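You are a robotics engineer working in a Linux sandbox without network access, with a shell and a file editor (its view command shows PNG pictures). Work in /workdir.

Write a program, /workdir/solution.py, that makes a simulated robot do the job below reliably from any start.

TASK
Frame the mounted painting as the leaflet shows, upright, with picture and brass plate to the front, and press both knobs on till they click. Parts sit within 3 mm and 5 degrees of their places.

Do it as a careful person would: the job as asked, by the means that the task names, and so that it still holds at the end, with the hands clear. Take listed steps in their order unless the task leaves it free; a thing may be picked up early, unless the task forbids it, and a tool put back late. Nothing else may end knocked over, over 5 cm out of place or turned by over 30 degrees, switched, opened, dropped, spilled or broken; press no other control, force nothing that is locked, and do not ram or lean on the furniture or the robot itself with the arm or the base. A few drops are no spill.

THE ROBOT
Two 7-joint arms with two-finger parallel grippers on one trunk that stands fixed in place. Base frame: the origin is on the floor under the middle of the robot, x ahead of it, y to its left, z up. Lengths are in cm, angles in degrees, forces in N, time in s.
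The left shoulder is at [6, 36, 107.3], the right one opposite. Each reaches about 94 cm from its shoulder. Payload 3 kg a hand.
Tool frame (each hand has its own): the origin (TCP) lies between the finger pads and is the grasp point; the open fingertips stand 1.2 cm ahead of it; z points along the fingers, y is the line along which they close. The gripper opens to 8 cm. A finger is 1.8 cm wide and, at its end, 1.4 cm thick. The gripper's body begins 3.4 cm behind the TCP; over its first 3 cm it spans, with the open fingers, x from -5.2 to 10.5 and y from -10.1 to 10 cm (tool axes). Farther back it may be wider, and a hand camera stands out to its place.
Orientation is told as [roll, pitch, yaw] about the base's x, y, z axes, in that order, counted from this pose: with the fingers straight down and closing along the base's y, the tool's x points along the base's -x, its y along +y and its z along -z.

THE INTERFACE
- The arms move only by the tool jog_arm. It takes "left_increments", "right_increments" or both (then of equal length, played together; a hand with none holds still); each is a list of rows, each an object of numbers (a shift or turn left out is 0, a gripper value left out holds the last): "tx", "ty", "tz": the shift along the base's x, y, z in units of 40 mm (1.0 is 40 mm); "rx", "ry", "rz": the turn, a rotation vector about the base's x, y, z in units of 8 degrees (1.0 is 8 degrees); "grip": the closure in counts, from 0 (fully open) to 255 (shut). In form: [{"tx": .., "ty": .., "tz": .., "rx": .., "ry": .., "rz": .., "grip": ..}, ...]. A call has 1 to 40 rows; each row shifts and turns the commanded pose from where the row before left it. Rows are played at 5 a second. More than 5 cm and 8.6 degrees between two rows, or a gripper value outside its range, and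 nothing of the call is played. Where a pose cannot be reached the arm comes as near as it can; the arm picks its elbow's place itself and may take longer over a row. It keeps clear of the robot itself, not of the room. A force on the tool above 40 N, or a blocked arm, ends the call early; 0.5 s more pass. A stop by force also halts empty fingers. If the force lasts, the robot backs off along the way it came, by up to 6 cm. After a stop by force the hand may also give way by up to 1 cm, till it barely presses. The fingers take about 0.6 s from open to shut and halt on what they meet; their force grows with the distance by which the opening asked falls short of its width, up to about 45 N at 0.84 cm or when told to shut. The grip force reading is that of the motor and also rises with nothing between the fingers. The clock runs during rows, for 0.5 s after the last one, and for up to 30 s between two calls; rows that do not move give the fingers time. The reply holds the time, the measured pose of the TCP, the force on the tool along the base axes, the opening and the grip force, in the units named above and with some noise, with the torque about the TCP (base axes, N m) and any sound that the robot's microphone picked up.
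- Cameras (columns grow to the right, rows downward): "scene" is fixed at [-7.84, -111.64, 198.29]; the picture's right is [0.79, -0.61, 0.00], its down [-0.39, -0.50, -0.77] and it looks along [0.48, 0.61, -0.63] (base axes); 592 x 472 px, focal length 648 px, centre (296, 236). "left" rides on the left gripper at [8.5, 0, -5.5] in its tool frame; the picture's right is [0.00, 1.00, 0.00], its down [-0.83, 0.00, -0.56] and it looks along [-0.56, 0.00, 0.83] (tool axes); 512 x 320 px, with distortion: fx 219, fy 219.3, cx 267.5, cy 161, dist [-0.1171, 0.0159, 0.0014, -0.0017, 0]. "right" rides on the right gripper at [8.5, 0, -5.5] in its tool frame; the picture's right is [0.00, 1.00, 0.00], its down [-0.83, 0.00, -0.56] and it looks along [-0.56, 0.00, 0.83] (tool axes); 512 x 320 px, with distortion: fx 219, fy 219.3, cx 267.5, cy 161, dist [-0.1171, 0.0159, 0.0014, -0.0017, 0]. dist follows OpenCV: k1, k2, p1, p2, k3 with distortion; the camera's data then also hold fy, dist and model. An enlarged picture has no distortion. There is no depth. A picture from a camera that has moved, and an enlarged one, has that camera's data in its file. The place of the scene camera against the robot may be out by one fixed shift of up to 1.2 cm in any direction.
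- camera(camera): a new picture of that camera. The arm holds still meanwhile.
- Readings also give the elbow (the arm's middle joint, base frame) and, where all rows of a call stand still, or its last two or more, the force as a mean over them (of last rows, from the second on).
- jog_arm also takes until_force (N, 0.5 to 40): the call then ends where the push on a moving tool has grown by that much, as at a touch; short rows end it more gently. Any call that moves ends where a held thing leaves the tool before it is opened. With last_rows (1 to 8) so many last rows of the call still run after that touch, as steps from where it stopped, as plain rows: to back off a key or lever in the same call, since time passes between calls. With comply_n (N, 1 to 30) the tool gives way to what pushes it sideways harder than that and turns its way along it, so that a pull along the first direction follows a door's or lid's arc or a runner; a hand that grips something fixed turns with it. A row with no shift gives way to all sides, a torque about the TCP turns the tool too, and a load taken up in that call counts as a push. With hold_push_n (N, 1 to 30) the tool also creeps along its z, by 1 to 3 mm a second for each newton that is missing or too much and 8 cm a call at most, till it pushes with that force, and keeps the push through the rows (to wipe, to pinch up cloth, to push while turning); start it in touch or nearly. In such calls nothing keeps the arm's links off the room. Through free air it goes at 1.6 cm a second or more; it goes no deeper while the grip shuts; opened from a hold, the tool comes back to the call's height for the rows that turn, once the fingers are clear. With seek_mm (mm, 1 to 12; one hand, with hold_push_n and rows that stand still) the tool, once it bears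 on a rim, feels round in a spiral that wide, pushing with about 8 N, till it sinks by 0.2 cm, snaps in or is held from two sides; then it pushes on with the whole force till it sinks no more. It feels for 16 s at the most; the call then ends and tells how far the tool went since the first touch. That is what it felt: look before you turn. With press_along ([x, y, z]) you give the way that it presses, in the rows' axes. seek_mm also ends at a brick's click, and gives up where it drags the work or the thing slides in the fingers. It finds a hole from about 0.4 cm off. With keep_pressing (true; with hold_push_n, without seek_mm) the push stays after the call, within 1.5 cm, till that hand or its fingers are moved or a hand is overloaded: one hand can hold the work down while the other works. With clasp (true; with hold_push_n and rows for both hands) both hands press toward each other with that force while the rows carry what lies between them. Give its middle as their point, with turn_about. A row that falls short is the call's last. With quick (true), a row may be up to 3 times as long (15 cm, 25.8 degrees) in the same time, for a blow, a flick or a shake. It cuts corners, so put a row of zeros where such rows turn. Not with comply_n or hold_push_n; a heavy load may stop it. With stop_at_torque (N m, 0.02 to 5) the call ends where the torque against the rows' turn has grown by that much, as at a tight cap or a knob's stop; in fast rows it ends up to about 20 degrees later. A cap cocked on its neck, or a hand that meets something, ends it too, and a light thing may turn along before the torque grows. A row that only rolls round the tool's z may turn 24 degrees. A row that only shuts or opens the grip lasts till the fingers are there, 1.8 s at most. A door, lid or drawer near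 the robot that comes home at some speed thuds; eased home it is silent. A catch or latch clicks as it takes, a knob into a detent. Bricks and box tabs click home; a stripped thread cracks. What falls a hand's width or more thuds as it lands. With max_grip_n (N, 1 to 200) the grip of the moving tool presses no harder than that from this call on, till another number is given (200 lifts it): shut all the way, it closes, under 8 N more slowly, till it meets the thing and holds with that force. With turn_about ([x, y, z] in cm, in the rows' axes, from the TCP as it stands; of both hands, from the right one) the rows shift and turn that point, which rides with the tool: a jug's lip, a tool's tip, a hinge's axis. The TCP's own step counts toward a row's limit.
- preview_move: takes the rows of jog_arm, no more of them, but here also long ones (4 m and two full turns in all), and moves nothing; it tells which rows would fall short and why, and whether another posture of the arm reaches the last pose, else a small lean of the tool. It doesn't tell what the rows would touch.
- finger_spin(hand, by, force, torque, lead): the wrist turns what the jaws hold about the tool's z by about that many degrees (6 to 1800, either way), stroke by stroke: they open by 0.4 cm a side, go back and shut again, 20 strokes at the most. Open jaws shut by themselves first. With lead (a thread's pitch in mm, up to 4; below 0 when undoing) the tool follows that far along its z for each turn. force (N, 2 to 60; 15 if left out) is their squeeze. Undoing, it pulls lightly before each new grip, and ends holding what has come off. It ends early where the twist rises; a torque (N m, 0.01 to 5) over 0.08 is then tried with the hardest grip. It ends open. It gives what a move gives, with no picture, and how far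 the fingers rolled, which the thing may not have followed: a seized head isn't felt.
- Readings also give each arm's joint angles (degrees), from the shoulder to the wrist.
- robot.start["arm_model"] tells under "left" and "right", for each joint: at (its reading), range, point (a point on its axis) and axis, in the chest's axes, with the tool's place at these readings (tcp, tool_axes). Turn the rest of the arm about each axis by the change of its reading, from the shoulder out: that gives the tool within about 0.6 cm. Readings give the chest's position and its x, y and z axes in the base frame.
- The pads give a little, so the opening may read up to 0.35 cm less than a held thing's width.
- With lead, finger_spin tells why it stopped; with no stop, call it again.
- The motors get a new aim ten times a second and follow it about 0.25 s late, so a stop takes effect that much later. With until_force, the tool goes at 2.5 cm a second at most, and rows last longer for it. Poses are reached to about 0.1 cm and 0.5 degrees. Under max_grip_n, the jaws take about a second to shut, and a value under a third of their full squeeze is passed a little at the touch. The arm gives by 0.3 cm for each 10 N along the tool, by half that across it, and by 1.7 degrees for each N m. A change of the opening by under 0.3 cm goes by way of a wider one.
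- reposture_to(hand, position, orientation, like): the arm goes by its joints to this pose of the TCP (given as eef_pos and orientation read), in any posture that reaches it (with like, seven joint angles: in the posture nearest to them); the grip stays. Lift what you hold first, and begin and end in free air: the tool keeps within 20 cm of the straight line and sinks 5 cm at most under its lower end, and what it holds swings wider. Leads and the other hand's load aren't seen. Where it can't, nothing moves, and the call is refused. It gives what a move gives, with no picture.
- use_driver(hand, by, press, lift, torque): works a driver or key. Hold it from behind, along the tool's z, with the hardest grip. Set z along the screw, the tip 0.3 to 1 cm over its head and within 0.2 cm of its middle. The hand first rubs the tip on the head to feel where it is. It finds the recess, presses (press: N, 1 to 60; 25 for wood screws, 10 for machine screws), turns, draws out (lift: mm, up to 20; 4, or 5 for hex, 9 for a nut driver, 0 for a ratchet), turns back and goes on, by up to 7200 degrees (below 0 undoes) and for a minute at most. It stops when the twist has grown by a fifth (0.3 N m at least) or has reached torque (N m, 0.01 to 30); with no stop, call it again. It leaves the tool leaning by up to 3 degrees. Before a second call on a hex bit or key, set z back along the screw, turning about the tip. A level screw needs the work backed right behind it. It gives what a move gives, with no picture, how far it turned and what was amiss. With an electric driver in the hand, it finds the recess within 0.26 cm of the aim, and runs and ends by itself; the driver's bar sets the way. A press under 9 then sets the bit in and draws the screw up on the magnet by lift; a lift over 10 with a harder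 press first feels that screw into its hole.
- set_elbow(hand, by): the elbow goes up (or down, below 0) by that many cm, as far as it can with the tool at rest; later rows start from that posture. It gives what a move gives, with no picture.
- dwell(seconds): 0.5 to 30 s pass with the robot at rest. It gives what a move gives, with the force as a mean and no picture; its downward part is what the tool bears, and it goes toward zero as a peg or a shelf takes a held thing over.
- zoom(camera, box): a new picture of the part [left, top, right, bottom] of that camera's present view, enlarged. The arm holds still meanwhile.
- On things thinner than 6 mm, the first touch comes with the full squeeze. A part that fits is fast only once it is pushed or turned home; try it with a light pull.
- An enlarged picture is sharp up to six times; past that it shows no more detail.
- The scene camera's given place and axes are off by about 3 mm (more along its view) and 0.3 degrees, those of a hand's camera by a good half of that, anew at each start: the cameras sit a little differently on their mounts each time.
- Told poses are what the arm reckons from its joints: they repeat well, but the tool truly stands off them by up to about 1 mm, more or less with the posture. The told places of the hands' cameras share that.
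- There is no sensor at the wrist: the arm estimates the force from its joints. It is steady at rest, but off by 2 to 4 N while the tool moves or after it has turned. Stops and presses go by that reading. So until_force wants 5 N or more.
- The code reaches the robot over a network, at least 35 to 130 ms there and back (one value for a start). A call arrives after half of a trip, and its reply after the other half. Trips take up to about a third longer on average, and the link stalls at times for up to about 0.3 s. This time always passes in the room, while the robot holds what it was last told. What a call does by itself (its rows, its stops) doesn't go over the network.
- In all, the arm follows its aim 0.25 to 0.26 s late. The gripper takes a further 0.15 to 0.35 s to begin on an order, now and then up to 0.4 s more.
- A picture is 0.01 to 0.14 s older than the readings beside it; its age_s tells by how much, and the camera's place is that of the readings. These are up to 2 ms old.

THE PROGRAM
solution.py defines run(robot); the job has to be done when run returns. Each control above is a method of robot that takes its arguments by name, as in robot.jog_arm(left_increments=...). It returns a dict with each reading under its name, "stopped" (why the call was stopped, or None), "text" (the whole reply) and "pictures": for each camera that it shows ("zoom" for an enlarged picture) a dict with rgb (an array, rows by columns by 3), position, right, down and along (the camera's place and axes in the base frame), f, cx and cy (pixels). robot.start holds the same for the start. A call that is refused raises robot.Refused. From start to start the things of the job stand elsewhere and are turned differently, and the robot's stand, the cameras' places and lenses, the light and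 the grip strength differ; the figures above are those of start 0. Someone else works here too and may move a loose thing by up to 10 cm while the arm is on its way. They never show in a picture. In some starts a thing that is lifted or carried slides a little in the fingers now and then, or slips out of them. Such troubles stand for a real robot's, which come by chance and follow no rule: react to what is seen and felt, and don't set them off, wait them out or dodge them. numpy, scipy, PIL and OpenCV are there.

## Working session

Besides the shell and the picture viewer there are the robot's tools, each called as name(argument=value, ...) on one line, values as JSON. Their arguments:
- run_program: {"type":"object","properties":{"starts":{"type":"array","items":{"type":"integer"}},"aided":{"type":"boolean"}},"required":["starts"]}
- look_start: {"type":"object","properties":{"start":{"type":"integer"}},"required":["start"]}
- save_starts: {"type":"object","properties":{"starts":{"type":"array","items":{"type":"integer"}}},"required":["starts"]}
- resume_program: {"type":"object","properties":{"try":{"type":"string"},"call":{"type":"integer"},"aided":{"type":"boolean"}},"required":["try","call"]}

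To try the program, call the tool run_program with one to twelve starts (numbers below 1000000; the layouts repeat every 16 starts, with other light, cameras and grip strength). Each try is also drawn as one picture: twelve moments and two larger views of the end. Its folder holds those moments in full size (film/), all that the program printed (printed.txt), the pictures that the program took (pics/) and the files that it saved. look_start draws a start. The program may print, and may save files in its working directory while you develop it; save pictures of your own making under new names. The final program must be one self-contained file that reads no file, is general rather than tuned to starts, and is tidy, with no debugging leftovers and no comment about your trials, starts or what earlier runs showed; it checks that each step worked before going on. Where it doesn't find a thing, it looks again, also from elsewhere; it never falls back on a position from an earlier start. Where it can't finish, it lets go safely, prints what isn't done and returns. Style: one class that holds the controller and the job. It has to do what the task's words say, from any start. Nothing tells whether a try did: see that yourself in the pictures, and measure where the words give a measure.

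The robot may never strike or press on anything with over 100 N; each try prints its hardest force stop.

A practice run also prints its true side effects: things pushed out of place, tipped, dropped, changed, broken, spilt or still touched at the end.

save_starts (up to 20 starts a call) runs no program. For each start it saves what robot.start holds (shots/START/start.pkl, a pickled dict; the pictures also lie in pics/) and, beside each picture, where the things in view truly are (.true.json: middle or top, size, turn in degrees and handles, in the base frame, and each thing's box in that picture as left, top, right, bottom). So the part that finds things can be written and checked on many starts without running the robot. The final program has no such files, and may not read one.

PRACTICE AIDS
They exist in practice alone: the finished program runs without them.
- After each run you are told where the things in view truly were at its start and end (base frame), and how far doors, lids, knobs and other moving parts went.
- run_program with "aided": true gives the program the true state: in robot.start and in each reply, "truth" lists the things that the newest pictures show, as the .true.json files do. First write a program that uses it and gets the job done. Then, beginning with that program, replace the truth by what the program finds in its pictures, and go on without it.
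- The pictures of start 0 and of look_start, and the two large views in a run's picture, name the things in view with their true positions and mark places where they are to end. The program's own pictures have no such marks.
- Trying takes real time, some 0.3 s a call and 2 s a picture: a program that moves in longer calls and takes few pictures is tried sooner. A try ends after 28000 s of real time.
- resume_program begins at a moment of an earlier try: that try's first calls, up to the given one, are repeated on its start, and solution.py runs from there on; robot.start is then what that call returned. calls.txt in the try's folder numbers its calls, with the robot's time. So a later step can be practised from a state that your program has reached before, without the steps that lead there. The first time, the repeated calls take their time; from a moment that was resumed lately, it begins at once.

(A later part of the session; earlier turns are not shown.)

```bash
cd /workdir/dev && sed -n 1,480p ctl.py
```

```text
# ---------------------------------------------------------------- grasps

def top_grasp(height, yaw, lean=0.0):
    """The tool from above in a part's axes; at yaw +-90 the fingers close along the part's x."""
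    return shift(0, 0, height) @ turn(X, lean) @ turn(Z, yaw) @ DOWN


def seating_grasps(kind):
    """Grasps with which a part can be put in its place, each with a penalty."""
    if kind == "knob":
        return [(top_grasp(1.55, yaw), 0.0) for yaw in range(0, 360, 30)]
    if kind == "rail":
        return [(top_grasp(1.5, yaw), 0.0) for yaw in (90, -90)]
    height, offsets = (POST_HEIGHT - 0.6, [0]) if kind == "post" else (SHEET_HEIGHT - 1.9, [0, 3, -3])
    return [(shift(0, y, 0) @ top_grasp(height, yaw, lean), abs(lean) / 8 + abs(y) / 4)
            for y in offsets for yaw in (90, -90) for lean in (0, 12, -12)]


def side_grasps(kind):
    """Grasps that leave the top of a part free for the other hand."""
    if kind == "post":
        return [(shift(0, 0, z) @ turn(Z, face) @ top_grasp(0, yaw, 90 + lean) @ shift(0, 0, -0.45),
                 abs(z - 8.5) / 4 + abs(lean) / 25)
                for z in (1.5, 3.5, 5.5, 7, 8.5, 10.5, 12.5) for face in (0, 90, 180, 270)
                for yaw in (90, -90) for lean in (0, 15, -15, 30, -30)]
    if kind == "rail":
        return [(shift(0, y, RAIL_HEIGHT / 2) @ turn(Y, face) @ top_grasp(0.8, yaw), 0.0)
                for y in (7.8, -7.8) for face in (90, -90) for yaw in (90, -90)]
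    if kind in GROOVE_X:
        return [(shift(0, side * (SHEET_WIDTH / 2 - 1.4), 0) @ top_grasp(z, yaw, -side * lean), abs(z - 9) / 8)
                for side in (1, -1) for z in (6, 9, 12, 15) for yaw in (90, -90) for lean in (30, 45, 60, 75, 90)]
    return []


def tumbling_grasps(knob):
    """Leaning grasps on a knob that lies or stands on its head; leaning the other way turns its head up."""
    head = knob.pose[:3, 2]
    yaws = range(0, 360, 30) if head[2] < -0.7 else [np.degrees(np.arctan2(head[1], head[0]))]
    return [(inverse(knob.pose) @ placed(*middle_of(knob), yaw) @ shift(ahead, 0, above) @ turn(Y, lean)
             @ turn(Z, roll) @ DOWN, 0.0)
            for yaw in yaws for ahead, above, lean, roll in ((0.5, 0.68, 24, 180), (0.55, 0.85, 48, 0))]


def approaches(kind):
    """How the open fingers may come to a part: twist, tilt, spare opening, and the risk in that."""
    if kind in GROOVE_X:
        return [(0, tilt, 3.0 if tilt < 30 else 4.0, tilt / 12) for tilt in range(0, 43, 6)]
    twists, tilts = (0,) if kind == "knob" else (0, 12, -12), (0,) if kind == "rail" else (0, 10, -10)
    return [(twist, tilt, spare, abs(twist) / 8 + abs(tilt) / 4 + 0.8 * (spare < 2))
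            for twist in twists for tilt in tilts for spare in (1.0, 2.0)]


def about(point, spin):
    return shift(point) @ spin @ shift(-np.asarray(point, float))


def sliding_way(start, end):
    """Poses that take a sheet with its block across the table: it turns, slides face first and turns again."""
    step, spin = difference(start, end)
    swing = 0.0
    if np.linalg.norm(step) > 0.8:
        swing = (np.degrees(np.arctan2(step[1], step[0])) - yaw_of(start) - spin[2] / 2 + 90) % 180 - 90 + spin[2] / 2
    turned = start @ turn(Z, swing)
    return [start @ turn(Z, swing / 2), turned, shift(step / 2) @ turned, shift(step) @ turned, end]


def grasp_width(kind, grasp):
    return 2.2 if kind == "knob" else 2 * float(np.abs(grasp[:3, 1]) @ SHAPES[kind].boxes[0][1])


def leaving_room(kind, grasps, others):
    """Those of the grasps beside which a second hand can take the part with one of the others."""
    def hand(grasp):
        return moved(grasp, PALM + finger_boxes(grasp_width(kind, grasp) + 2.5))

    second = np.array([stacked(hand(other))[0] for other, _ in others])
    halves = stacked(hand(others[0][0]))[1]
    return [(grasp, penalty) for grasp, penalty in grasps if clearance(second, halves, hand(grasp)).max() > 2.0]


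REST = {hand: placed(46, 40 * SIDE[hand], 120) @ DOWN for hand in HANDS}
JOINT_LEVER = np.radians([75, 75, 45, 55, 25, 35, 15])
ON_TABLE = np.array([0.5, 0.5, 0, 0, 0, 4])
ON_ITS_SIDE = np.array([0.5, 0.5, 0.03, 4, 4, 15])
IN_SLOT = np.array([0.5, 0.5, 0, 0, 1, 4])
BETWEEN_PADS = np.array([0.5, 0.08, 0.5, 0.6, 4, 0.6])
MOVABLE = ("post", "rail", "knob", *GROOVE_X)
STANDING = np.array([0.2, 0.2, 0.05, 0.1, 0.1, 1])
SEATED = np.array([0.03, 0.03, 0.5, 0.1, 0.1, 0.1])
PUSH = {"post": 22, "rail": 14, "knob": 32}
TUMBLE = 72
ARM_SLACK = (0.06, 0.06, 0.0)


class Framer:
    """Controls the robot and does the job. A step that goes wrong raises RuntimeError."""

    def __init__(self, robot):
        self.robot, self.reading = robot, robot.start
        self.chain = {hand: arm_chain(robot.start, hand) for hand in HANDS}
        self.lens = {hand: robot.start["pictures"][hand] for hand in HANDS}
        self.camera_error = {hand: np.eye(4) for hand in HANDS}
        self.focal_scale = dict.fromkeys(HANDS, 1.0)
        self.table_low, self.table_high = np.array([54.0, -95, 70]), np.array([125.0, 43, 75])
        self.table_tint = {}
        self.parts, self.unknown = [], []
        self.bound = {}
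        self.random = np.random.default_rng(0)
        self.clicked = self.calibrated = False

    # ------------------------------------------------------------ state

    def send(self, control, **arguments):
        reply = getattr(self.robot, control)(**arguments)
        if "left_eef_pos" in reply:
            self.reading = reply
            self.clicked |= bool(re.search("heard:.*(snap|click)", reply["text"]))
            for part in self.parts:
                if part.holder:
                    part.pose = self.tool(part.holder) @ part.in_hand
        return reply

    def tool(self, hand):
        return tool_pose(self.reading[f"{hand}_eef_pos"], self.reading[f"{hand}_orientation"])

    def angles(self, hand):
        return np.array(self.reading[f"{hand}_joint angles"])

    def opening(self, hand):
        return self.reading[f"{hand}_grip_width"]

    def load(self, hand):
        return next((part for part in self.parts if part.holder == hand), None)

    def held(self):
        return [part for part in self.parts if part.holder]

    def all_of(self, *kinds):
        return [part for part in self.parts if part.kind in kinds]

    def but(self, group):
        return [part for part in self.parts if not any(part is member for member in group)]

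    @property
    def plinth(self):
        return self.all_of("plinth")[0]

    @property
    def frame(self):
        return [self.plinth] + [part for part in self.parts if part.seat is not None]

    def hand_boxes(self, hand, opening=None, loaded=True):
        """The boxes of a hand, and of what it holds, in the tool's axes."""
        boxes = PALM + finger_boxes(self.opening(hand) if opening is None else opening)
        part = self.load(hand)
        return boxes + moved(part.in_hand, SHAPES[part.kind].boxes) if part and loaded else boxes

    def whole_arm(self, hand, angles=None, opening=None):
        angles = self.angles(hand) if angles is None else angles
        poses, halves = arm_boxes(self.chain[hand], angles, self.hand_boxes(hand, opening, loaded=False))
        return list(zip(poses[0], halves))

    def obstacles(self, hand, ignore=(), other_arm=True):
        parts = [part for part in self.but(ignore) if part.holder != hand]
        fixed = [box(self.table_low, self.table_high), PEDESTAL, SHOULDER[OTHER[hand]]] + self.unknown
        return fixed + boxes_of(parts) + (self.whole_arm(OTHER[hand]) if other_arm else [])

    def check_loads(self):
        for hand in HANDS:
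            part = self.load(hand)
            if part and self.opening(hand) < 0.2 * part.width:
                part.holder, self.parts = None, self.but([part])
                self.set_opening(hand, 2)
                raise RuntimeError(f"the {part.kind} slipped out of the {hand} hand")

    # ------------------------------------------------------------ planning

    def plans(self, hand, routes, carried, obstacles, penalty=None, margin=0.15, most=120):
        """Some of the routes (lists of tool poses) that the arm can follow freely, the cheapest first."""
        routes = np.array(routes)
        if not len(routes):
            return []
        penalty = np.zeros(len(routes)) if penalty is None else np.array(penalty, float)
        flange = routes[:, :, :3, 3] - FLANGE * routes[:, :, :3, 2] - self.chain[hand].points[0]
        along = (flange * routes[:, :, :3, 2]).sum(-1)
        across = np.sqrt(np.maximum((flange ** 2).sum(-1) - along ** 2, 0))
        index = np.nonzero(np.hypot(along, across - WRIST_OFFSET).max(1) < ARM_LENGTH)[0]
        index = index[np.argsort(penalty[index], kind="stable")]
        free = []
        for first in range(0, len(index), most):
            batch = index[first:first + most]
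            room = box_clearance(routes[batch].reshape(-1, 4, 4), carried, obstacles)
            free += list(batch[room.reshape(len(batch), -1).min(1) > margin])
            if len(free) >= most or free and first + most >= len(index):
                found, free = self.follow(hand, routes, free, carried, obstacles, penalty, margin), []
                if found:
                    return found
        return []

    def follow(self, hand, routes, index, carried, obstacles, penalty, margin):
        """Works out the arm's postures along the chosen routes, and keeps those in which it is free."""
        chain = self.chain[hand]
        seeds = [self.angles(hand)] + [np.r_[EASY_POSTURE[:6], roll] for roll in (-140, -45, 50)]
        angles, index, steps = np.tile(seeds, (len(index), 1)), np.repeat(index, len(seeds)), []
        for k in range(routes.shape[1]):
            angles, reached = solve_postures(chain, routes[index, k], angles, *((12, 0.0) if k else ()))
            index, angles, steps = index[reached], angles[reached], [s[reached] for s in steps + [angles]]
            if not len(index):
                return []
        steps = np.stack(steps, 1)
        poses, halves = arm_boxes(chain, steps.reshape(-1, 7), carried)
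        links = len(chain.links)
        room = np.minimum(clearance(poses[:, :links], halves[:links], obstacles) - 0.5,
                          clearance(poses[:, links:links + len(PALM)], halves[links:links + len(PALM)], obstacles))
        room = room.reshape(len(index), -1).min(1)
        travel = np.abs(steps[:, -1] - self.angles(hand)).max(1) / 300
        cost = penalty[index] + posture_cost(chain, steps).max(1) + 1.2 * np.maximum(1.5 - room, 0) + travel
        found = {}
        for i in np.argsort(cost):
            if room[i] > margin:
                found.setdefault(index[i], SimpleNamespace(hand=hand, index=index[i], route=routes[index[i]],
                                                           angles=steps[i], cost=cost[i]))
        return list(found.values())

    def joint_path(self, hand, goal):
        """Postures from the present one to the goal, joined by free straight lines."""
        chain, start = self.chain[hand], self.angles(hand)
        carried, obstacles, part = self.hand_boxes(hand), self.obstacles(hand), self.load(hand)

        def room(angles):
            poses, halves = arm_boxes(chain, angles, carried)
            least = clearance(poses, halves, obstacles, 3.0)
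            if part:
                least = np.minimum(least, poses[:, -len(SHAPES[part.kind].boxes), 0, 3] - self.table_low[0])
            return least

        ends = np.minimum(room(np.array([start, goal])), 2.0) - 0.15

        def advance(a, b):
            """How far the arm gets on the straight line from posture a to b, and whether it arrives."""
            line = np.linspace(a, b, int(np.abs(b - a) @ JOINT_LEVER / 2.5) + 2)
            need = np.minimum(ends[0] + 0.04 * np.abs(line - start) @ JOINT_LEVER,
                              ends[1] + 0.04 * np.abs(line - goal) @ JOINT_LEVER)
            blocked = np.nonzero(room(line) < np.minimum(need, 1.8))[0]
            return (line[max(blocked[0] - 2, 0)], False) if len(blocked) else (b, True)

        def grow(tree, target):
            branch = min(tree, key=lambda branch: np.linalg.norm((branch[-1] - target) * JOINT_LEVER))
            reached, arrived = advance(branch[-1], target)
            tree.append(branch + [reached])
            return arrived

        if advance(start, goal)[1]:
            return [goal]
        tools = forward(chain, [start, goal])[:, 6] @ chain.tool
        lifts = np.array([shift(x, y * SIDE[hand], z) for x, y in ((0, 0), (-6, 0), (0, 15)) for z in (8, 16, 24, 0)])
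        raised = solve_postures(chain, (lifts @ tools[:, None]).reshape(-1, 4, 4),
                                np.repeat([start, goal], len(lifts), 0), 15, 0.0)[0].reshape(2, -1, 7)
        trees = [[start]], [[goal]]
        for k in range(500):
            this, pick = k % 2, k // 2
            if pick < len(lifts):
                target = raised[this, pick]
            else:
                share, (a, b) = self.random.uniform(), self.random.integers(len(lifts), size=2)
                target = raised[0, a] * share + raised[1, b] * (1 - share)
                target += self.random.normal(0, [7, 7, 7, 7, 14, 14, 20]) * (1 + k / 150)
            grow(trees[this], np.clip(target, chain.limits[:, 0] + 9, chain.limits[:, 1] - 9))
            if grow(trees[1 - this], trees[this][-1][-1]):
                corners, path = trees[0][-1] + trees[1][-1][-2::-1], [start]
                while len(corners) > 1:
                    corners = corners[next((i for i in range(len(corners) - 1, 1, -1) if advance(corners[0], corners[i])[1]), 1):]
                    path.append(corners[0])
                return path[1:]
        raise RuntimeError(f"the {hand} arm finds no free way")

    # ------------------------------------------------------------ moving

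    def travel(self, hand, goal):
        """Brings an arm through free air into a posture."""
        chain, start = self.chain[hand], self.angles(hand)
        if np.abs(goal - start).max() < 1:
            return
        for corner in self.joint_path(hand, goal):
            pieces = int((np.abs(corner - start) / [40, 30, 40, 40, 60, 50, 90]).max()) + 1
            for angles in np.linspace(start, corner, pieces + 1)[1:]:
                way = forward(chain, np.linspace(self.angles(hand), angles, 5)[1:])[:, 6] @ chain.tool
                turns = Rotation.from_matrix((way[-1] @ inverse(DOWN))[:3, :3]).as_euler("xyz", degrees=True)
                try:
                    reply = self.send("reposture_to", hand=hand, position=way[-1][:3, 3].tolist(),
                                      orientation=turns.tolist(), like=angles.tolist())
                except self.robot.Refused:
                    reply = self.glide(hand, *way)
                self.check_loads()
                if reply["stopped"] or distance(self.tool(hand), way[-1])[0] > 1.0:
                    raise RuntimeError(f"the {hand} arm was stopped on its way")
            start = corner

    def glide(self, hand, *poses, step=2.0, hold=0, **options):
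        """Moves the tool along straight lines through the poses."""
        rows, here = [], self.tool(hand)
        for pose in poses:
            offset, spin = difference(here, pose)
            count = int(max(np.linalg.norm(offset) / step, np.linalg.norm(spin) / min(3 * step, 7))) + 1
            values = np.r_[offset / 4, spin / 8] / count
            rows += [dict(zip(("tx", "ty", "tz", "rx", "ry", "rz"), values.tolist()))] * count
            here = pose
        rows += [{"tx": 0.0}] * hold
        for first in range(0, len(rows), 40):
            reply = self.send("jog_arm", **{f"{hand}_increments": rows[first:first + 40]}, **options)
            if reply["stopped"]:
                break
        self.check_loads()
        return reply

    def nudge(self, hand, offset, **options):
        return self.glide(hand, shift(np.array(offset, float)) @ self.tool(hand), **options)

    def set_opening(self, hand, width):
        if width == 0 or abs(width - self.opening(hand)) > 0.3:
            self.send("jog_arm", **{f"{hand}_increments": [{"grip": int(round(255 * (1 - min(width, 8) / 8)))}]})

    def settle(self, hand, goal, tip, tolerance=0.035):
        """Moves the tool to the goal, and works off the joints' play at a point in the tool's axes."""
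        self.glide(hand, goal, step=1.0, hold=1)
        if distance(self.tool(hand), goal)[1] > 0.45:
            self.glide(hand, goal, hold=1)
        for _ in range(6):
            miss = (apply(goal, tip) - apply(self.tool(hand), tip)) * [1, 1, 0]
            if np.abs(miss).max() < tolerance:
                break
            self.nudge(hand, 0.7 * miss, hold=1)

    def rest(self, hand):
        if self.load(hand) is None and distance(self.tool(hand), REST[hand])[0] > 2:
            self.travel(hand, solve_postures(self.chain[hand], REST[hand][None], [np.r_[EASY_POSTURE[:6], 0]])[0][0])

    # ------------------------------------------------------------ looking

    def look_at(self, hand, points, toward, reach, spread=20.0, subject=(), extra=()):
        """Brings a hand's camera where it sees the points from about the given direction."""
        centre, toward = points.mean(0), unit(np.array(toward, float))
        across = unit(np.cross(toward, X if abs(toward[0]) < 0.7 else Z))
        blocking = boxes_of([p for p in self.but(subject) if p.kind != "pane"]) + self.whole_arm(OTHER[hand])
        poses, penalty = [], []
        for off, around in [(0, 0)] + list(itertools.product((spread / 2, spread), range(0, 360, 60))):
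            way = apply(turn(toward, around) @ turn(across, off), toward)
            for scale in (1.0, 1.25):
                eye = shift(centre + way * reach * scale)
                sideways = unit(np.cross(way, np.cross(across, way)))
                eye[:3, :3] = np.c_[sideways, np.cross(-way, sideways), -way]
                unseen = hidden(eye[:3, 3], points, blocking).mean()
                for roll in range(0, 360, 30):
                    camera = eye @ turn(Z, roll) @ turn(X, -11)
                    local = apply(inverse(camera), points)
                    spot = local[:, :2] / np.maximum(local[:, 2:], 0.1)
                    outside = ((np.abs(spot[:, 0]) > 1.1) | (spot[:, 1] < -0.72) | (spot[:, 1] > 0.25)).mean()
                    poses.append(camera @ inverse(CAMERA))
                    penalty.append(off / spread + 3 * (scale - 1) + 6 * unseen + 4 * outside + self.random.uniform(0, 0.3))
        found = self.plans(hand, np.array(poses)[:, None], self.hand_boxes(hand, 8), self.obstacles(hand) + list(extra),
                           penalty, margin=2.0, most=150)
        if not found:
            if spread > 50:
                raise RuntimeError(f"the {hand} camera finds no place to look from")
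            return self.look_at(hand, points, toward, 1.1 * reach, spread + 16, subject, extra)
        self.travel(hand, found[0].angles[0])
        self.set_opening(hand, 8)

    def photo(self, hand, points=None, border=1.0):
        """An enlarged picture of the points, or of all that the hand's camera sees."""
        lens = self.lens[hand]
        size = np.array(lens["rgb"].shape[1::-1], float)
        low, high = np.zeros(2), size
        if points is not None:
            local = apply(inverse(self.tool(hand) @ CAMERA), points)
            local[:, 2] = np.maximum(local[:, 2], 0.6 * np.linalg.norm(local[:, :2], axis=1))
            matrix = np.array([[lens["f"], 0, lens["cx"]], [0, lens["f"], lens["cy"]], [0, 0, 1]])
            pixels = cv2.projectPoints(local, np.zeros(3), np.zeros(3), matrix, np.array(lens["dist"], float))[0][:, 0]
            pad = border * lens["f"] / local[:, 2:]
            low, high = np.clip((pixels - pad).min(0), 0, size), np.clip((pixels + pad).max(0), 0, size)
            half = np.maximum((high - low) / 2, size / 12)
            middle = np.clip((low + high) / 2, half, size - half)
            low, high = middle - half, middle + half
        reply = self.send("zoom", camera=hand, box=np.r_[low, high].round().astype(int).tolist())
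        robot = moved(self.tool(hand), finger_boxes(self.opening(hand)) + PALM[:2]) + self.whole_arm(OTHER[hand])
        return make_view(hand, reply["pictures"]["zoom"], robot, self.camera_error[hand], self.focal_scale[hand])

    def measure(self, views, bodies, camera_slack=(0, 0, 0), **options):
        return fit(views, bodies, self.but([part for body in bodies for part in body[0]]), camera_slack, **options)

    def group_of(self, part):
        """The parts that stand or lie together with this one."""
        return self.frame if part.kind == "plinth" else [part] + ([part.block] if part.block else [])

    def body(self, part):
        """A part on the table as a body for fitting."""
        if part.block:
            return self.group_of(part), part.pose, IN_SLOT
        return self.group_of(part), shift(middle_of(part)), ON_TABLE

    def misfit(self, group, views):
        """The area by which the outline of a group on the table differs from what the pictures show."""
        middle, half = boxes_of([group[0].block or group[0]])[0]
        reach = np.linalg.norm(half) + 2
        spots = lattice(shift(*middle[:2, 3], self.table_high[2]), (reach, reach, 0), 0.4).reshape(-1, 3)
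        outside = (np.abs(apply(inverse(middle), spots + 0.6 * Z)) - half).max(1)
        on_table = ((spots[:, :2] > self.table_low[:2] + 2.2) & (spots[:, :2] < self.table_high[:2] - 2.2)).all(1)
        inner, around = spots[outside < -0.35] + 0.6 * Z, spots[(outside < 1.6) & on_table]
        if not len(inner) or not len(around):
            return 0.0
        wrong = []
        for view in views:
            bare = self.mask(view)
            missing, inside = look_up(view, bare, inner)
            if inside.mean() > 0.3:
                inside &= ~hidden(view.pose[:3, 3], inner, boxes_of(self.all_of(*GROOVE_X)), 0.15)
                clear, shown = look_up(view, bare, around)
                shown &= ~hidden(view.pose[:3, 3], around, boxes_of(self.but(group) + group) + view.robot, 0.45)
                wrong.append(0.16 * (missing[inside].sum() + (1 - clear[shown]).sum()))
        return float(np.median(wrong)) if wrong else 99.0

    def match(self, part, views, reach=1.5, swing=9):
        """Fits a part on the table to the pictures; returns how well it fits, from 0 to 1."""
        group, spot = self.group_of(part), shift(middle_of(part))
        motions = plane_motions(spot, reach, 0.25, swing, 1.5)
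        move_group(group, likely_motions(views, group, self.but(group), motions, 0.15)[0])
        share, count = self.measure(views, [self.body(part)])[0][0]
        return share * min(1, count / 20) / (1 + (self.misfit(group, views) / 1.5) ** 2)

    def match_knob(self, knob, views, reach):
        """Like match, for a knob that may stand, lie on its side or stand on its head."""
        spot, trials = shift(*middle_of(knob)[:2], self.table_high[2]), []
        for rest, _ in resting_poses("knob"):
            lying = abs(rest[2, 2]) < 0.5
            for yaw in range(0, 360, 30 if lying else 360):
                knob.pose = spot @ turn(Z, yaw) @ rest
                move_group([knob], likely_motions(views, [knob], self.but([knob]), plane_motions(spot, reach, 0.2, 0, 1), 0.15)[0])
                share, count = self.measure(views, [([knob], shift(middle_of(knob)), ON_ITS_SIDE if lying else ON_TABLE)])[0][0]
                quality = share * min(1, count / 15) / (1 + self.misfit([knob], views) ** 2)
                quality *= min(1, 2 * self.colour_share(views, "brass", lattice(shift(middle_of(knob)), [0.4] * 3, 0.2)))
                trials.append((quality + 0.06 * (rest[2, 2] > 0.5), knob.pose))
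                if quality > 0.9 and rest[2, 2] > 0.5:
                    return quality
        quality, knob.pose = max(trials, key=lambda trial: trial[0])
        return quality

    def refind(self, part, views, reach=1.5):
        """Updates where a part on the table is; raises if the pictures don't show it near there."""
        before = part.pose
        if (self.match_knob if part.kind == "knob" else self.match)(part, views, reach) < 0.4:
            move_group(self.group_of(part), before @ inverse(part.pose))
            raise RuntimeError(f"the {part.kind} is not where it was")

    def still_there(self, part, hand):
        """Whether a hand's camera, from where it is, shows a part's edges where they should be."""
        group, before = self.group_of(part), part.pose
        share, count = self.measure([self.photo(hand, corners_of(boxes_of(group)), 1.5)], [self.body(part)])[0][0]
        move_group(group, before @ inverse(part.pose))
        return share > 0.45 or count < 15

    def calibrate(self):
        """Finds how the hands' cameras really sit, from pictures of the plinth from several sides."""
        views, points = [], corners_of(boxes_of([self.plinth]))
        for hand in HANDS:
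            self.rest(OTHER[hand])
            for toward, reach in (((-0.7, 0, 1), 22), ((0.1, 0.8 * SIDE[hand], 1), 26), ((0.25, 0, 1), 34)):
                self.look_at(hand, points, toward, reach, 12, [self.plinth])
                views.append(self.photo(hand, points))
        slack = np.array([0.5, 0.5, 0.2, 0.03, 0.03, 2])
        matches, changes = self.measure(views, [([self.plinth], self.plinth.pose, slack)], (0.3, 0.25, 0.003),
                                        reaches=(16, 12, 9, 6, 4, 3, 2.5, 2.5))
        if matches[0][0] < 0.6:
            raise RuntimeError("the pictures of the plinth don't agree")
        for hand, change in changes.items():
            self.camera_error[hand] = self.camera_error[hand] @ small_motion(change)
            self.focal_scale[hand] *= 1 + change[6]
        self.calibrated = True
```

```bash
cd /workdir/dev && sed -n 480,880p ctl.py
```

```text
    def best_fit(self, part, views, motions, frame, slack, count=8):
        """Fits a part from where it is and from the likeliest of the motions, and keeps the best fit."""
        start, trials = part.pose, []
        for motion in [np.eye(4)] + likely_motions(views, [part], self.but([part]), motions, 0.15, count):
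            part.pose = motion @ start
            share, points = self.measure(views, [([part], frame, slack)])[0][0]
            trials.append((share * min(1, points / 15) + (0 if trials else 0.08), part.pose))
        quality, part.pose = max(trials, key=lambda trial: trial[0])
        return quality

    def inspect_load(self, part, views):
        """Measures how a held part sits between the fingers, in which it may have slid and turned."""
        tool = self.tool(part.holder)
        motions = plane_motions(tool @ turn(X, 90), 2.1, 0.3, 24, 1.0)
        quality = self.best_fit(part, views, motions, tool, BETWEEN_PADS)
        if quality > 0.45:
            part.in_hand = squared(inverse(tool) @ part.pose)
        part.pose = tool @ part.in_hand
        return quality > 0.45

    def ribbing(self, post, hand):
        """How strongly the side of a post that faces a hand's camera is striped like its grooves."""
        side = np.sign(apply(inverse(post.pose), (self.tool(hand) @ CAMERA)[:3, 3])[1])
        face = apply(post.pose, GROOVED_FACE * [1, side, 1])
        view = self.photo(hand, face.reshape(-1, 3))
        pixels = project(view, face)
        covered = hidden(view.pose[:3, 3], face.reshape(-1, 3), view.robot, 0.3).reshape(face.shape[:2])
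        shown = (in_picture(view, pixels) & ~covered).all(0)
        if shown.sum() < 5:
            raise RuntimeError("the post's side can't be seen")
        across = GROOVED_FACE[:, 0, 0]
        profile = np.log(sample(view.rgb.sum(-1).astype(np.float32) + 20, pixels)[:, shown]).mean(1)
        profile = (profile - np.polyval(np.polyfit(across, profile, 2), across)) * np.hanning(len(across))
        return side, 4 * abs((profile * np.exp(2j * np.pi * across / 0.66)).mean())

    def find_grooves(self, post, hand):
        side, strength = self.ribbing(post, hand)
        if (strength > 0.08) != (side > 0):
            post.pose, post.in_hand = post.pose @ turn(Z, 180), post.in_hand @ turn(Z, 180)

    # ------------------------------------------------------------ taking and giving

    def close_on(self, hand, part, grasp):
        """Shuts the fingers on a part and tells whether they hold something of its width."""
        self.set_opening(hand, 0)
        width = grasp_width(part.kind, grasp)
        return max(0.3 * width, width - 0.45) < self.opening(hand) < width + 0.25

    def take_hold(self, hand, part, grasp):
        """Notes that the hand holds the part, which the flat pads have squared and centred."""
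        actual = inverse(part.pose) @ self.tool(hand)
        axis = np.round(grasp[:3, 1]) if part.kind != "knob" else actual[:3, 1]
        actual[:3, :3] = Rotation.align_vectors([axis], [actual[:3, 1]])[0].as_matrix() @ actual[:3, :3]
        actual[:3, 3] -= axis * (axis @ (actual[:3, 3] - grasp[:3, 3]))
        part.holder, part.in_hand, part.width = hand, inverse(squared(actual)), self.opening(hand)
        part.pose = self.tool(hand) @ part.in_hand

    def pick_route(self, hand, part, grasp, twist, tilt):
        """The tool's poses up to where the fingers shut, and those that follow.

        Fingers that come twisted or tilted against a part square it as they shut. A sheet beyond
        the reach of an upright hand is hooked by its top edge and leaned over, block and all.
        """
        square = part.pose @ grasp
        if not part.block:
            spin = turn(Z, twist) @ turn(np.cross(square[:3, 1], Z), tilt)
            tool = shift(0, 0, 0.02 * abs(tilt)) @ about(square[:3, 3], spin) @ square
            return [tool @ shift(0, 0, -6.5), tool @ shift(0, 0, -3.2), tool], [shift(0, 0, 5) @ tool]
        near = np.sign(part.pose[:3, 0] @ (self.chain[hand].points[0] - part.pose[:3, 3]))
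        coming = []
        for share in (0, 0.5, 1):
            pose = part.pose @ about((3 * near, 0, -SLOT_FLOOR), turn(Y, near * share * 0.55 * tilt))
            skew = (1 - share) * tilt
            coming.append(pose @ about(SHEET_HEIGHT * Z, turn(Y, near * skew))
                          @ shift(0.03 * near * skew) @ grasp)
        way = sliding_way(pose, self.bound[part.kind]) if part.kind in self.bound else [pose]
        going = [pose @ grasp for pose in way + [way[-1] @ shift(0, 0, 4.5)]]
        return [coming[0] @ shift(0, 0, -back) for back in (6.4, 3.2)] + coming, going

    def pick_plan(self, part, choices, extra=(), ignore=()):
        """The best way to take a part, or None. choices: for each hand, its grasps with their penalties."""
        found = []
        for hand, grasps in choices.items():
            obstacles = self.obstacles(hand, list(ignore) + ([part] if part.block else []), other_arm=False) + list(extra)
            alike = {}
            for grasp, penalty in grasps:
                if abs((part.pose @ grasp)[2, 1]) < 0.2 and (part.pose @ grasp)[2, 2] < 0.05:
                    for twist, tilt, spare, risk in approaches(part.kind)[:1 if part.kind in self.bound else None]:
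                        opening = round(grasp_width(part.kind, grasp), 1) + spare
                        alike.setdefault(opening, []).append(((grasp, twist, tilt), penalty + risk))
            for opening, options in alike.items():
                routes = [sum(self.pick_route(hand, part, *option[0]), [])[::-1] for option in options]
                for plan in self.plans(hand, routes, self.hand_boxes(hand, opening), obstacles,
                                       [option[1] for option in options])[:1]:
                    plan.approach, plan.opening = options[plan.index][0], opening
                    found.append(plan)
        return min(found, key=lambda plan: plan.cost, default=None)

    def make_way(self, part, choices):
        """A plan for taking a part; what would be in the arm's way is first moved aside."""
        plan = self.pick_plan(part, choices)
        movable = [other for other in self.loose() if other is not part and other.kind in MOVABLE]
        free = self.pick_plan(part, choices, ignore=[member for other in movable for member in self.group_of(other)])
        if free and (plan is None or plan.cost > free.cost + 2.5):
            swept = [b for angles in free.angles for b in self.whole_arm(free.hand, angles, free.opening)]
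            for other in movable:
                if box_clearance([np.eye(4)], boxes_of(self.group_of(other)), swept)[0] < 1.0:
                    (self.slide_aside if other.block else self.park)(other, swept + self.frame_room())
            plan = self.pick_plan(part, choices)
        return plan

    def grip(self, part, plan):
        """Shuts the fingers on a part on the table or in its block; returns the pose that lifts it."""
        if plan is None:
            raise RuntimeError(f"no hand can get at the {part.kind}")
        hand, grasp, block = plan.hand, plan.approach[0], part.block
        self.rest(OTHER[hand])
        self.set_opening(hand, plan.opening)
        self.travel(hand, plan.angles[-1])
        expected = part.pose
        self.refind(part, [self.photo(hand, corners_of(boxes_of(self.group_of(part))), 2.5)])
        if part.kind == "knob":
            part.pose = part.pose @ turn(Z, yaw_of(inverse(part.pose) @ expected))
        if distance(part.pose, expected)[1] > 25:
            raise RuntimeError(f"the {part.kind} doesn't lie as it seemed to")
        coming, going = self.pick_route(hand, part, *plan.approach)
        self.glide(hand, coming[0])
        blocked = self.glide(hand, *coming[1:3], step=0.5, until_force=9)["stopped"] or not self.still_there(part, hand)
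        if not blocked and plan.approach[2] and block:
            blocked = self.glide(hand, *coming[3:], step=0.5, until_force=9)["stopped"]
        if blocked or not self.close_on(hand, part, grasp):
            self.set_opening(hand, plan.opening)
            self.glide(hand, *[pose for pose in coming[2::-1] if pose[2, 3] > self.tool(hand)[2, 3] - 1], step=0.8)
            raise RuntimeError(f"the fingers missed the {part.kind}")
        before, part.pose = part.pose, coming[-1] @ inverse(grasp)
        self.take_hold(hand, part, grasp)
        if part.kind in self.bound:
            self.glide(hand, *going[:-1], step=0.8)
            block.pose = self.bound.pop(part.kind) @ inverse(before) @ block.pose
        return going[-1]

    def pick(self, part, plan):
        lifted = self.grip(part, plan)
        part.block = None
        self.glide(plan.hand, lifted, step=0.6)

    def let_go(self, hand, spare=1.6, back=5.0):
        part = self.load(hand)
        if part:
            part.holder = None
        self.set_opening(hand, self.opening(hand) + spare)
        self.glide(hand, self.tool(hand) @ shift(0, 0, -back))

    def hand_over(self, part, grasps):
        """Passes a held part to the other hand, which takes it with one of the grasps."""
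        giver, taker = part.holder, OTHER[part.holder]
        is_post = part.kind == "post"
        for _ in range(3):
            self.meet(part, grasps)
            facing = self.tool(giver)[:3, 1]
            facing = facing * np.sign(facing @ (self.chain[taker].points[0] - middle_of(part)))
            if is_post and abs(part.in_hand[1, 1]) < 0.7:
                facing = self.tool(giver)[:3, 2]
            points = corners_of(boxes_of([part]))
            self.look_at(taker, points, facing + 0.6 * Z + 0.3 * SIDE[taker] * Y, 28, 35, [part])
            if self.inspect_load(part, [self.photo(taker, points, 3.0)]):
                break
        else:
            raise RuntimeError(f"the {part.kind} can't be made out in the {giver} hand")
        if is_post:
            self.find_grooves(part, taker)
        opening = grasp_width(part.kind, grasps[0][0]) + 2.5
        found = self.taking_plans(part, [part.pose], grasps, opening, self.whole_arm(giver))
        if not found:
            self.rest(taker)
            self.meet(part, grasps)
            found = self.taking_plans(part, [part.pose], grasps, opening, self.whole_arm(giver))
        if not found:
            raise RuntimeError(f"the {taker} hand can't get at the {part.kind}")
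        grasp = grasps[found[0].index][0]
        self.set_opening(taker, opening)
        self.travel(taker, found[0].angles[-1])
        self.inspect_load(part, [self.photo(taker, corners_of(boxes_of([part])), 2.0)])
        goal = part.pose @ grasp
        self.glide(taker, goal @ shift(0, 0, -3.0))
        blocked = self.glide(taker, goal, step=0.5, until_force=9)["stopped"]
        if blocked or not self.close_on(taker, part, grasp):
            self.set_opening(taker, opening)
            self.glide(taker, goal @ shift(0, 0, -6))
            raise RuntimeError(f"the {taker} hand missed the {part.kind}")
        self.take_hold(taker, part, grasp)
        self.let_go(giver, 2.5)

    def taking_plans(self, part, poses, grasps, opening, extra=(), penalty=0.0):
        taker = OTHER[part.holder]
        routes = [[pose @ grasp @ shift(0, 0, -back) for back in (0, 3, 6.5)] for pose in poses for grasp, _ in grasps]
        penalty = (np.reshape(penalty, (-1, 1)) + [grasp[1] for grasp in grasps]).ravel()
        obstacles = self.obstacles(taker, [part], other_arm=False) + list(extra)
        return self.plans(taker, routes, self.hand_boxes(taker, opening), obstacles, penalty, most=200)

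    def meet(self, part, grasps):
        """Holds a part out over the table so that the other hand can take it."""
        giver, taker = part.holder, OTHER[part.holder]
        opening = grasp_width(part.kind, grasps[0][0]) + 2.5
        for count in (400, 1200):
            poses, penalty = [], []
            for _ in range(count):
                x, y, z = self.random.uniform((62, -16, 88), (76, 16, 114))
                lean, pitch, yaw = self.random.uniform((-10, -25, -40), (85, 25, 40))
                poses.append(placed(x, y, z, yaw) @ turn(X, -lean * SIDE[taker]) @ turn(Y, pitch)
                             @ turn(Z, 90 * self.random.integers(4)) @ inverse(SHAPES[part.kind].boxes[0][0]))
                penalty.append((z - 88) / 30 + max(0, 68 - x) / 8)
            tools = np.array(poses) @ inverse(part.in_hand)
            obstacles = self.obstacles(giver, other_arm=False)
            giving = self.plans(giver, np.stack([tools @ shift(0, 0, -5), tools], 1), self.hand_boxes(giver),
                                obstacles, penalty, margin=2.0, most=count // 2)[:60]
            taking = self.taking_plans(part, [poses[plan.index] for plan in giving], grasps, opening,
                                       penalty=[plan.cost for plan in giving]) if giving else []
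            for take in taking:
                give = giving[take.index // len(grasps)]
                arms = self.whole_arm(giver, give.angles[0], 5) + self.whole_arm(giver, give.angles[1])
                if clearance(*arm_boxes(self.chain[taker], take.angles, self.hand_boxes(taker, opening)), arms).min() > 1.2:
                    self.rest(taker)
                    self.travel(giver, give.angles[-1])
                    return
        raise RuntimeError(f"the hands find no way to pass the {part.kind}")

    # ------------------------------------------------------------ making room

    def free_grasps(self, part):
        if part.pose[2, 2] > 0.9:
            return dict.fromkeys(HANDS, seating_grasps(part.kind))
        return dict.fromkeys(HANDS, tumbling_grasps(part) if part.kind == "knob" else side_grasps(part.kind))

    def frame_room(self, place=None):
        """The space that the finished frame takes, with room for the hands that work on it."""
        return moved(self.plinth.pose if place is None else place, [box((-5, -11, -2), (5, 11, 23))])

    def slide_aside(self, sheet, keep_clear):
        """Slides a sheet with its block out of the given boxes; it is slid back when it is taken."""
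        home, group = self.bound.get(sheet.kind, sheet.pose), self.group_of(sheet)
        boxes, others = moved(inverse(sheet.pose), boxes_of(group)), boxes_of(self.but(group))
        moves = sorted(itertools.product(range(-90, 91, 10), range(-24, 25, 2)), key=lambda m: abs(m[0]) / 6 + abs(m[1]))
        for swing, length in moves:
            end = sheet.pose @ turn(Z, swing) @ shift(length)
            foot = corners_of(moved(end, boxes[1:]))[:, :2]
            if ((foot > self.table_low[:2] + 1) & (foot < self.table_high[:2] - 1)).all() \
                    and box_clearance([end], boxes, keep_clear)[0] > 2.0 \
                    and box_clearance(sliding_way(sheet.pose, end), boxes, others).min() > 0.8:
                self.bound[sheet.kind] = end
                try:
                    plan = self.pick_plan(sheet, self.free_grasps(sheet))
                    if plan:
                        self.grip(sheet, plan)
                        self.let_go(plan.hand, 2.5)
                        return
                finally:
                    self.bound[sheet.kind] = home
        raise RuntimeError(f"there is no room for the {sheet.kind}")

    def park(self, part, keep_clear):
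        """Moves a part to a free patch of the table outside the given boxes; a fallen knob is turned up."""
        plan = self.pick_plan(part, self.free_grasps(part))
        self.pick(part, plan)
        hand, home, centre = part.holder, part.pose, middle_of(part) * [1, 1, 0]
        if part.kind == "knob" and home[2, 2] < 0.7:
            home = about(middle_of(part), turn(unit(np.cross(-self.tool(hand)[:3, 2], Z)), TUMBLE)) @ home
        lowest = corners_of(moved(home, SHAPES[part.kind].boxes))[:, 2].min()
        home = shift(0, 0, self.table_high[2] - lowest) @ home
        spots = list(itertools.product(np.arange(58, 84, 2.0), np.arange(-64, 38, 2.0), (0, 20, -20, 45, -45, 90, -90)))
        poses = np.array([placed(x, y, 0, yaw) for x, y, yaw in spots]) @ shift(-centre) @ home
        corners = corners_of(SHAPES[part.kind].boxes) @ poses[:, :3, :3].transpose(0, 2, 1) + poses[:, None, :3, 3]
        inside = ((corners[..., :2] > self.table_low[:2] + 2.5) & (corners[..., :2] < self.table_high[:2] - 2.5)).all((1, 2))
        room = box_clearance(poses, SHAPES[part.kind].boxes, boxes_of(self.but([part])) + keep_clear)
        good = np.nonzero(inside & (room > 1.5))[0]
        spots = np.array(spots)[good]
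        penalty = np.linalg.norm(spots[:, :2] - centre[:2], axis=1) / 25 + np.abs(spots[:, 2]) / 120
        penalty += np.maximum(4 - room[good], 0) / 2
        tools = poses[good] @ inverse(part.in_hand)
        found = self.plans(hand, np.stack([tools, shift(0, 0, 5) @ tools], 1),
                           self.hand_boxes(hand, self.opening(hand) + 1.6, loaded=False),
                           self.obstacles(hand) + keep_clear, penalty)
        if not found:
            raise RuntimeError(f"there is no room for the {part.kind}")
        self.travel(hand, found[0].angles[-1])
        self.glide(hand, shift(0, 0, 2.5) @ found[0].route[0])
        self.nudge(hand, -2.6 * Z, step=0.3, until_force=6)
        self.let_go(hand, back=6.5)
        part.pose = poses[good[found[0].index]]
        self.refind(part, [self.photo(hand, corners_of(boxes_of([part])), 3.5)], 2.5)

    def workplace(self):
        """Where the plinth is to stand: in reach of both hands and clear of the sheets."""
        height = self.plinth.pose[2, 3]
        places = [placed(x, y, height) for x in (62, 63, 64, 65) for y in range(-16, 2)]
        stands = boxes_of(self.all_of("block", "leaflet", *GROOVE_X))
        room = [box_clearance([between(self.plinth.pose, place, s) for s in np.linspace(0.3, 1, 8)],
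                              SHAPES["plinth"].boxes, stands).min() for place in places]
        cost = [abs(p[0, 3] - 64) * 0.3 + abs(p[1, 3] + 6) * 0.3 + 2 * max(0, 2 - r) for p, r in zip(places, room)]
        return places[int(np.argmin(cost))]

    def place_plinth(self):
        """Clears the way, and slides the plinth under two fingertips to where both hands reach it."""
        plinth, place = self.plinth, self.workplace()
        way = [b for s in np.linspace(0, 1, 9) for b in moved(between(plinth.pose, place, s), SHAPES["plinth"].boxes)]
        frame = self.frame_room(place)
        for part in self.all_of("rail", "knob", "post"):
            later = way[-1:] if part.kind == "post" else frame
            if (part.holder or box_clearance([part.pose], SHAPES[part.kind].boxes, way)[0] < 0.8
                    or self.pick_plan(part, self.free_grasps(part), later) is None):
                self.park(part, way + frame)
        if distance(plinth.pose, place)[0] < 1.5 and distance(plinth.pose, place)[1] < 4:
            return
        tips = [shift(x) @ turn(Z, yaw) for x in (0, -1.5) for yaw in (0, 180)]
        self.drag(plinth, place, [(tip, abs(tip[0, 3]) / 3) for tip in tips], 8)

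    def drag(self, part, place, tips, opening):
        """Slides a flat part to a place under two fingertips. tips: frames on its top for them, with penalties."""
        presses, penalty = [], []
        for (tip, cost), lean in itertools.product(tips, (0, 12, -12, 24, -24, 36, -36)):
            press = tip @ turn(Y, lean) @ DOWN
            lowest = corners_of(moved(inverse(tip) @ press, finger_boxes(opening)))[:, 2].min()
            presses.append(tip @ shift(0, 0, -lowest) @ inverse(tip) @ press)
            penalty.append(cost + abs(lean) / 50)
        way = [between(part.pose, place, share) for share in np.linspace(0, 1, 5)]
        routes = [[shift(0, 0, 6) @ place @ press] + [pose @ press for pose in way[::-1]]
                  + [shift(0, 0, 7) @ part.pose @ press] for press in presses]
        found = [plan for hand in HANDS for plan in self.plans(
            hand, routes, self.hand_boxes(hand, opening), self.obstacles(hand, [part], other_arm=False), penalty, 0.1)]
        if not found:
            raise RuntimeError(f"no hand can slide the {part.kind}")
        plan = min(found, key=lambda plan: plan.cost)
        hand, press = plan.hand, presses[plan.index]
        self.rest(OTHER[hand])
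        self.set_opening(hand, opening)
        self.travel(hand, plan.angles[-1])
        self.refind(part, [self.photo(hand)])
        self.glide(hand, shift(0, 0, 7) @ part.pose @ press)
        blocked = self.glide(hand, shift(0, 0, 1) @ part.pose @ press, step=0.5, until_force=9)["stopped"]
        if blocked or not self.still_there(part, hand) \
                or not self.nudge(hand, -1.8 * Z, step=0.25, until_force=6)["stopped"]:
            self.nudge(hand, 6 * Z)
            raise RuntimeError(f"the fingers missed the {part.kind}")
        self.nudge(hand, (0, 0, 0), hold=4, hold_push_n=12, press_along=[0, 0, -1])
        start, touch = part.pose, inverse(part.pose) @ self.tool(hand)
        self.glide(hand, *[between(start, place, share) @ touch for share in (0.25, 0.5, 0.75, 1)], step=0.7,
                   hold_push_n=12, press_along=[0, 0, -1])
        motion = self.tool(hand) @ inverse(start @ touch)
        part.pose = shift(*(motion @ start)[:2, 3], start[2, 3]) @ turn(Z, yaw_of(motion)) @ shift(-start[:3, 3]) @ start
        self.nudge(hand, 7 * Z)
        self.refind(part, [self.photo(hand)], 2.5)

    # ------------------------------------------------------------ putting together

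    def seats(self, part):
        """The places still open for a part, as poses in the plinth's axes."""
        if part.kind in GROOVE_X:
            return [shift(GROOVE_X[part.kind], 0, 0)]
        if part.kind == "rail":
            return [placed(0, 0, POST_HEIGHT, yaw) for yaw in (0, 180)]
        taken = [other.seat[1, 3] for other in self.all_of(part.kind) if other.seat is not None]
        sides = [y for y in (SOCKET_Y, -SOCKET_Y) if y not in taken]
        if part.kind == "post":
            return [placed(0, y, 0, 180 * (y > 0)) for y in sides]
        return [placed(0, y, POST_HEIGHT + RAIL_HEIGHT, yaw) for y in sides for yaw in range(0, 360, 30)]

    @staticmethod
    def stroke(part, grasp):
        """Heights over its seat at which a part begins to go in, and at which the hand lets it go."""
        if part.kind not in GROOVE_X:
            return {"post": TENON, "rail": DOWEL, "knob": DOWEL - RAIL_HEIGHT}[part.kind], 0.0
        fingertips = corners_of(moved(grasp, finger_boxes(1.5)))[:, 2].min()
        return POST_HEIGHT, max(0.0, SHEET_HEIGHT + 0.35 - fingertips)

    def seating_plans(self, part, hand, grasps):
        """How a hand that holds the part with one of the grasps could put it in its place."""
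        options, routes = [], []
        for (grasp, penalty), seat in itertools.product(grasps, self.seats(part)):
            entry, release = self.stroke(part, grasp)
            tool = seat @ grasp
            if abs(tool[int(part.kind == "knob"), 1]) > 0.8 and tool[2, 2] < -0.85 and release < 4.5:
                options.append((grasp, seat, penalty))
                heights = (release, (release + entry) / 2, entry + 3)
                routes.append([self.plinth.pose @ shift(0, 0, height) @ tool for height in heights])
        carried = self.hand_boxes(hand, grasp_width(part.kind, grasps[0][0]) + 1.2, loaded=False)
        found = self.plans(hand, routes, carried, self.obstacles(hand, [part], other_arm=False),
                           [option[2] for option in options], margin=0.05)
        for plan in found:
            plan.grasp, plan.seat, _ = options[plan.index]
        return found

    def fetch(self, part):
        """Gets a part into a hand that can seat it, and returns that hand's plan."""
        kind = part.kind
        proper = {hand: [(plan.grasp, plan.cost) for plan in self.seating_plans(part, hand, seating_grasps(kind))]
                  for hand in HANDS}
        for _ in range(4):
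            if kind == "knob" and part.holder is None and part.pose[2, 2] < 0.7:
                self.park(part, self.frame_room())
        if part.holder is None:
```

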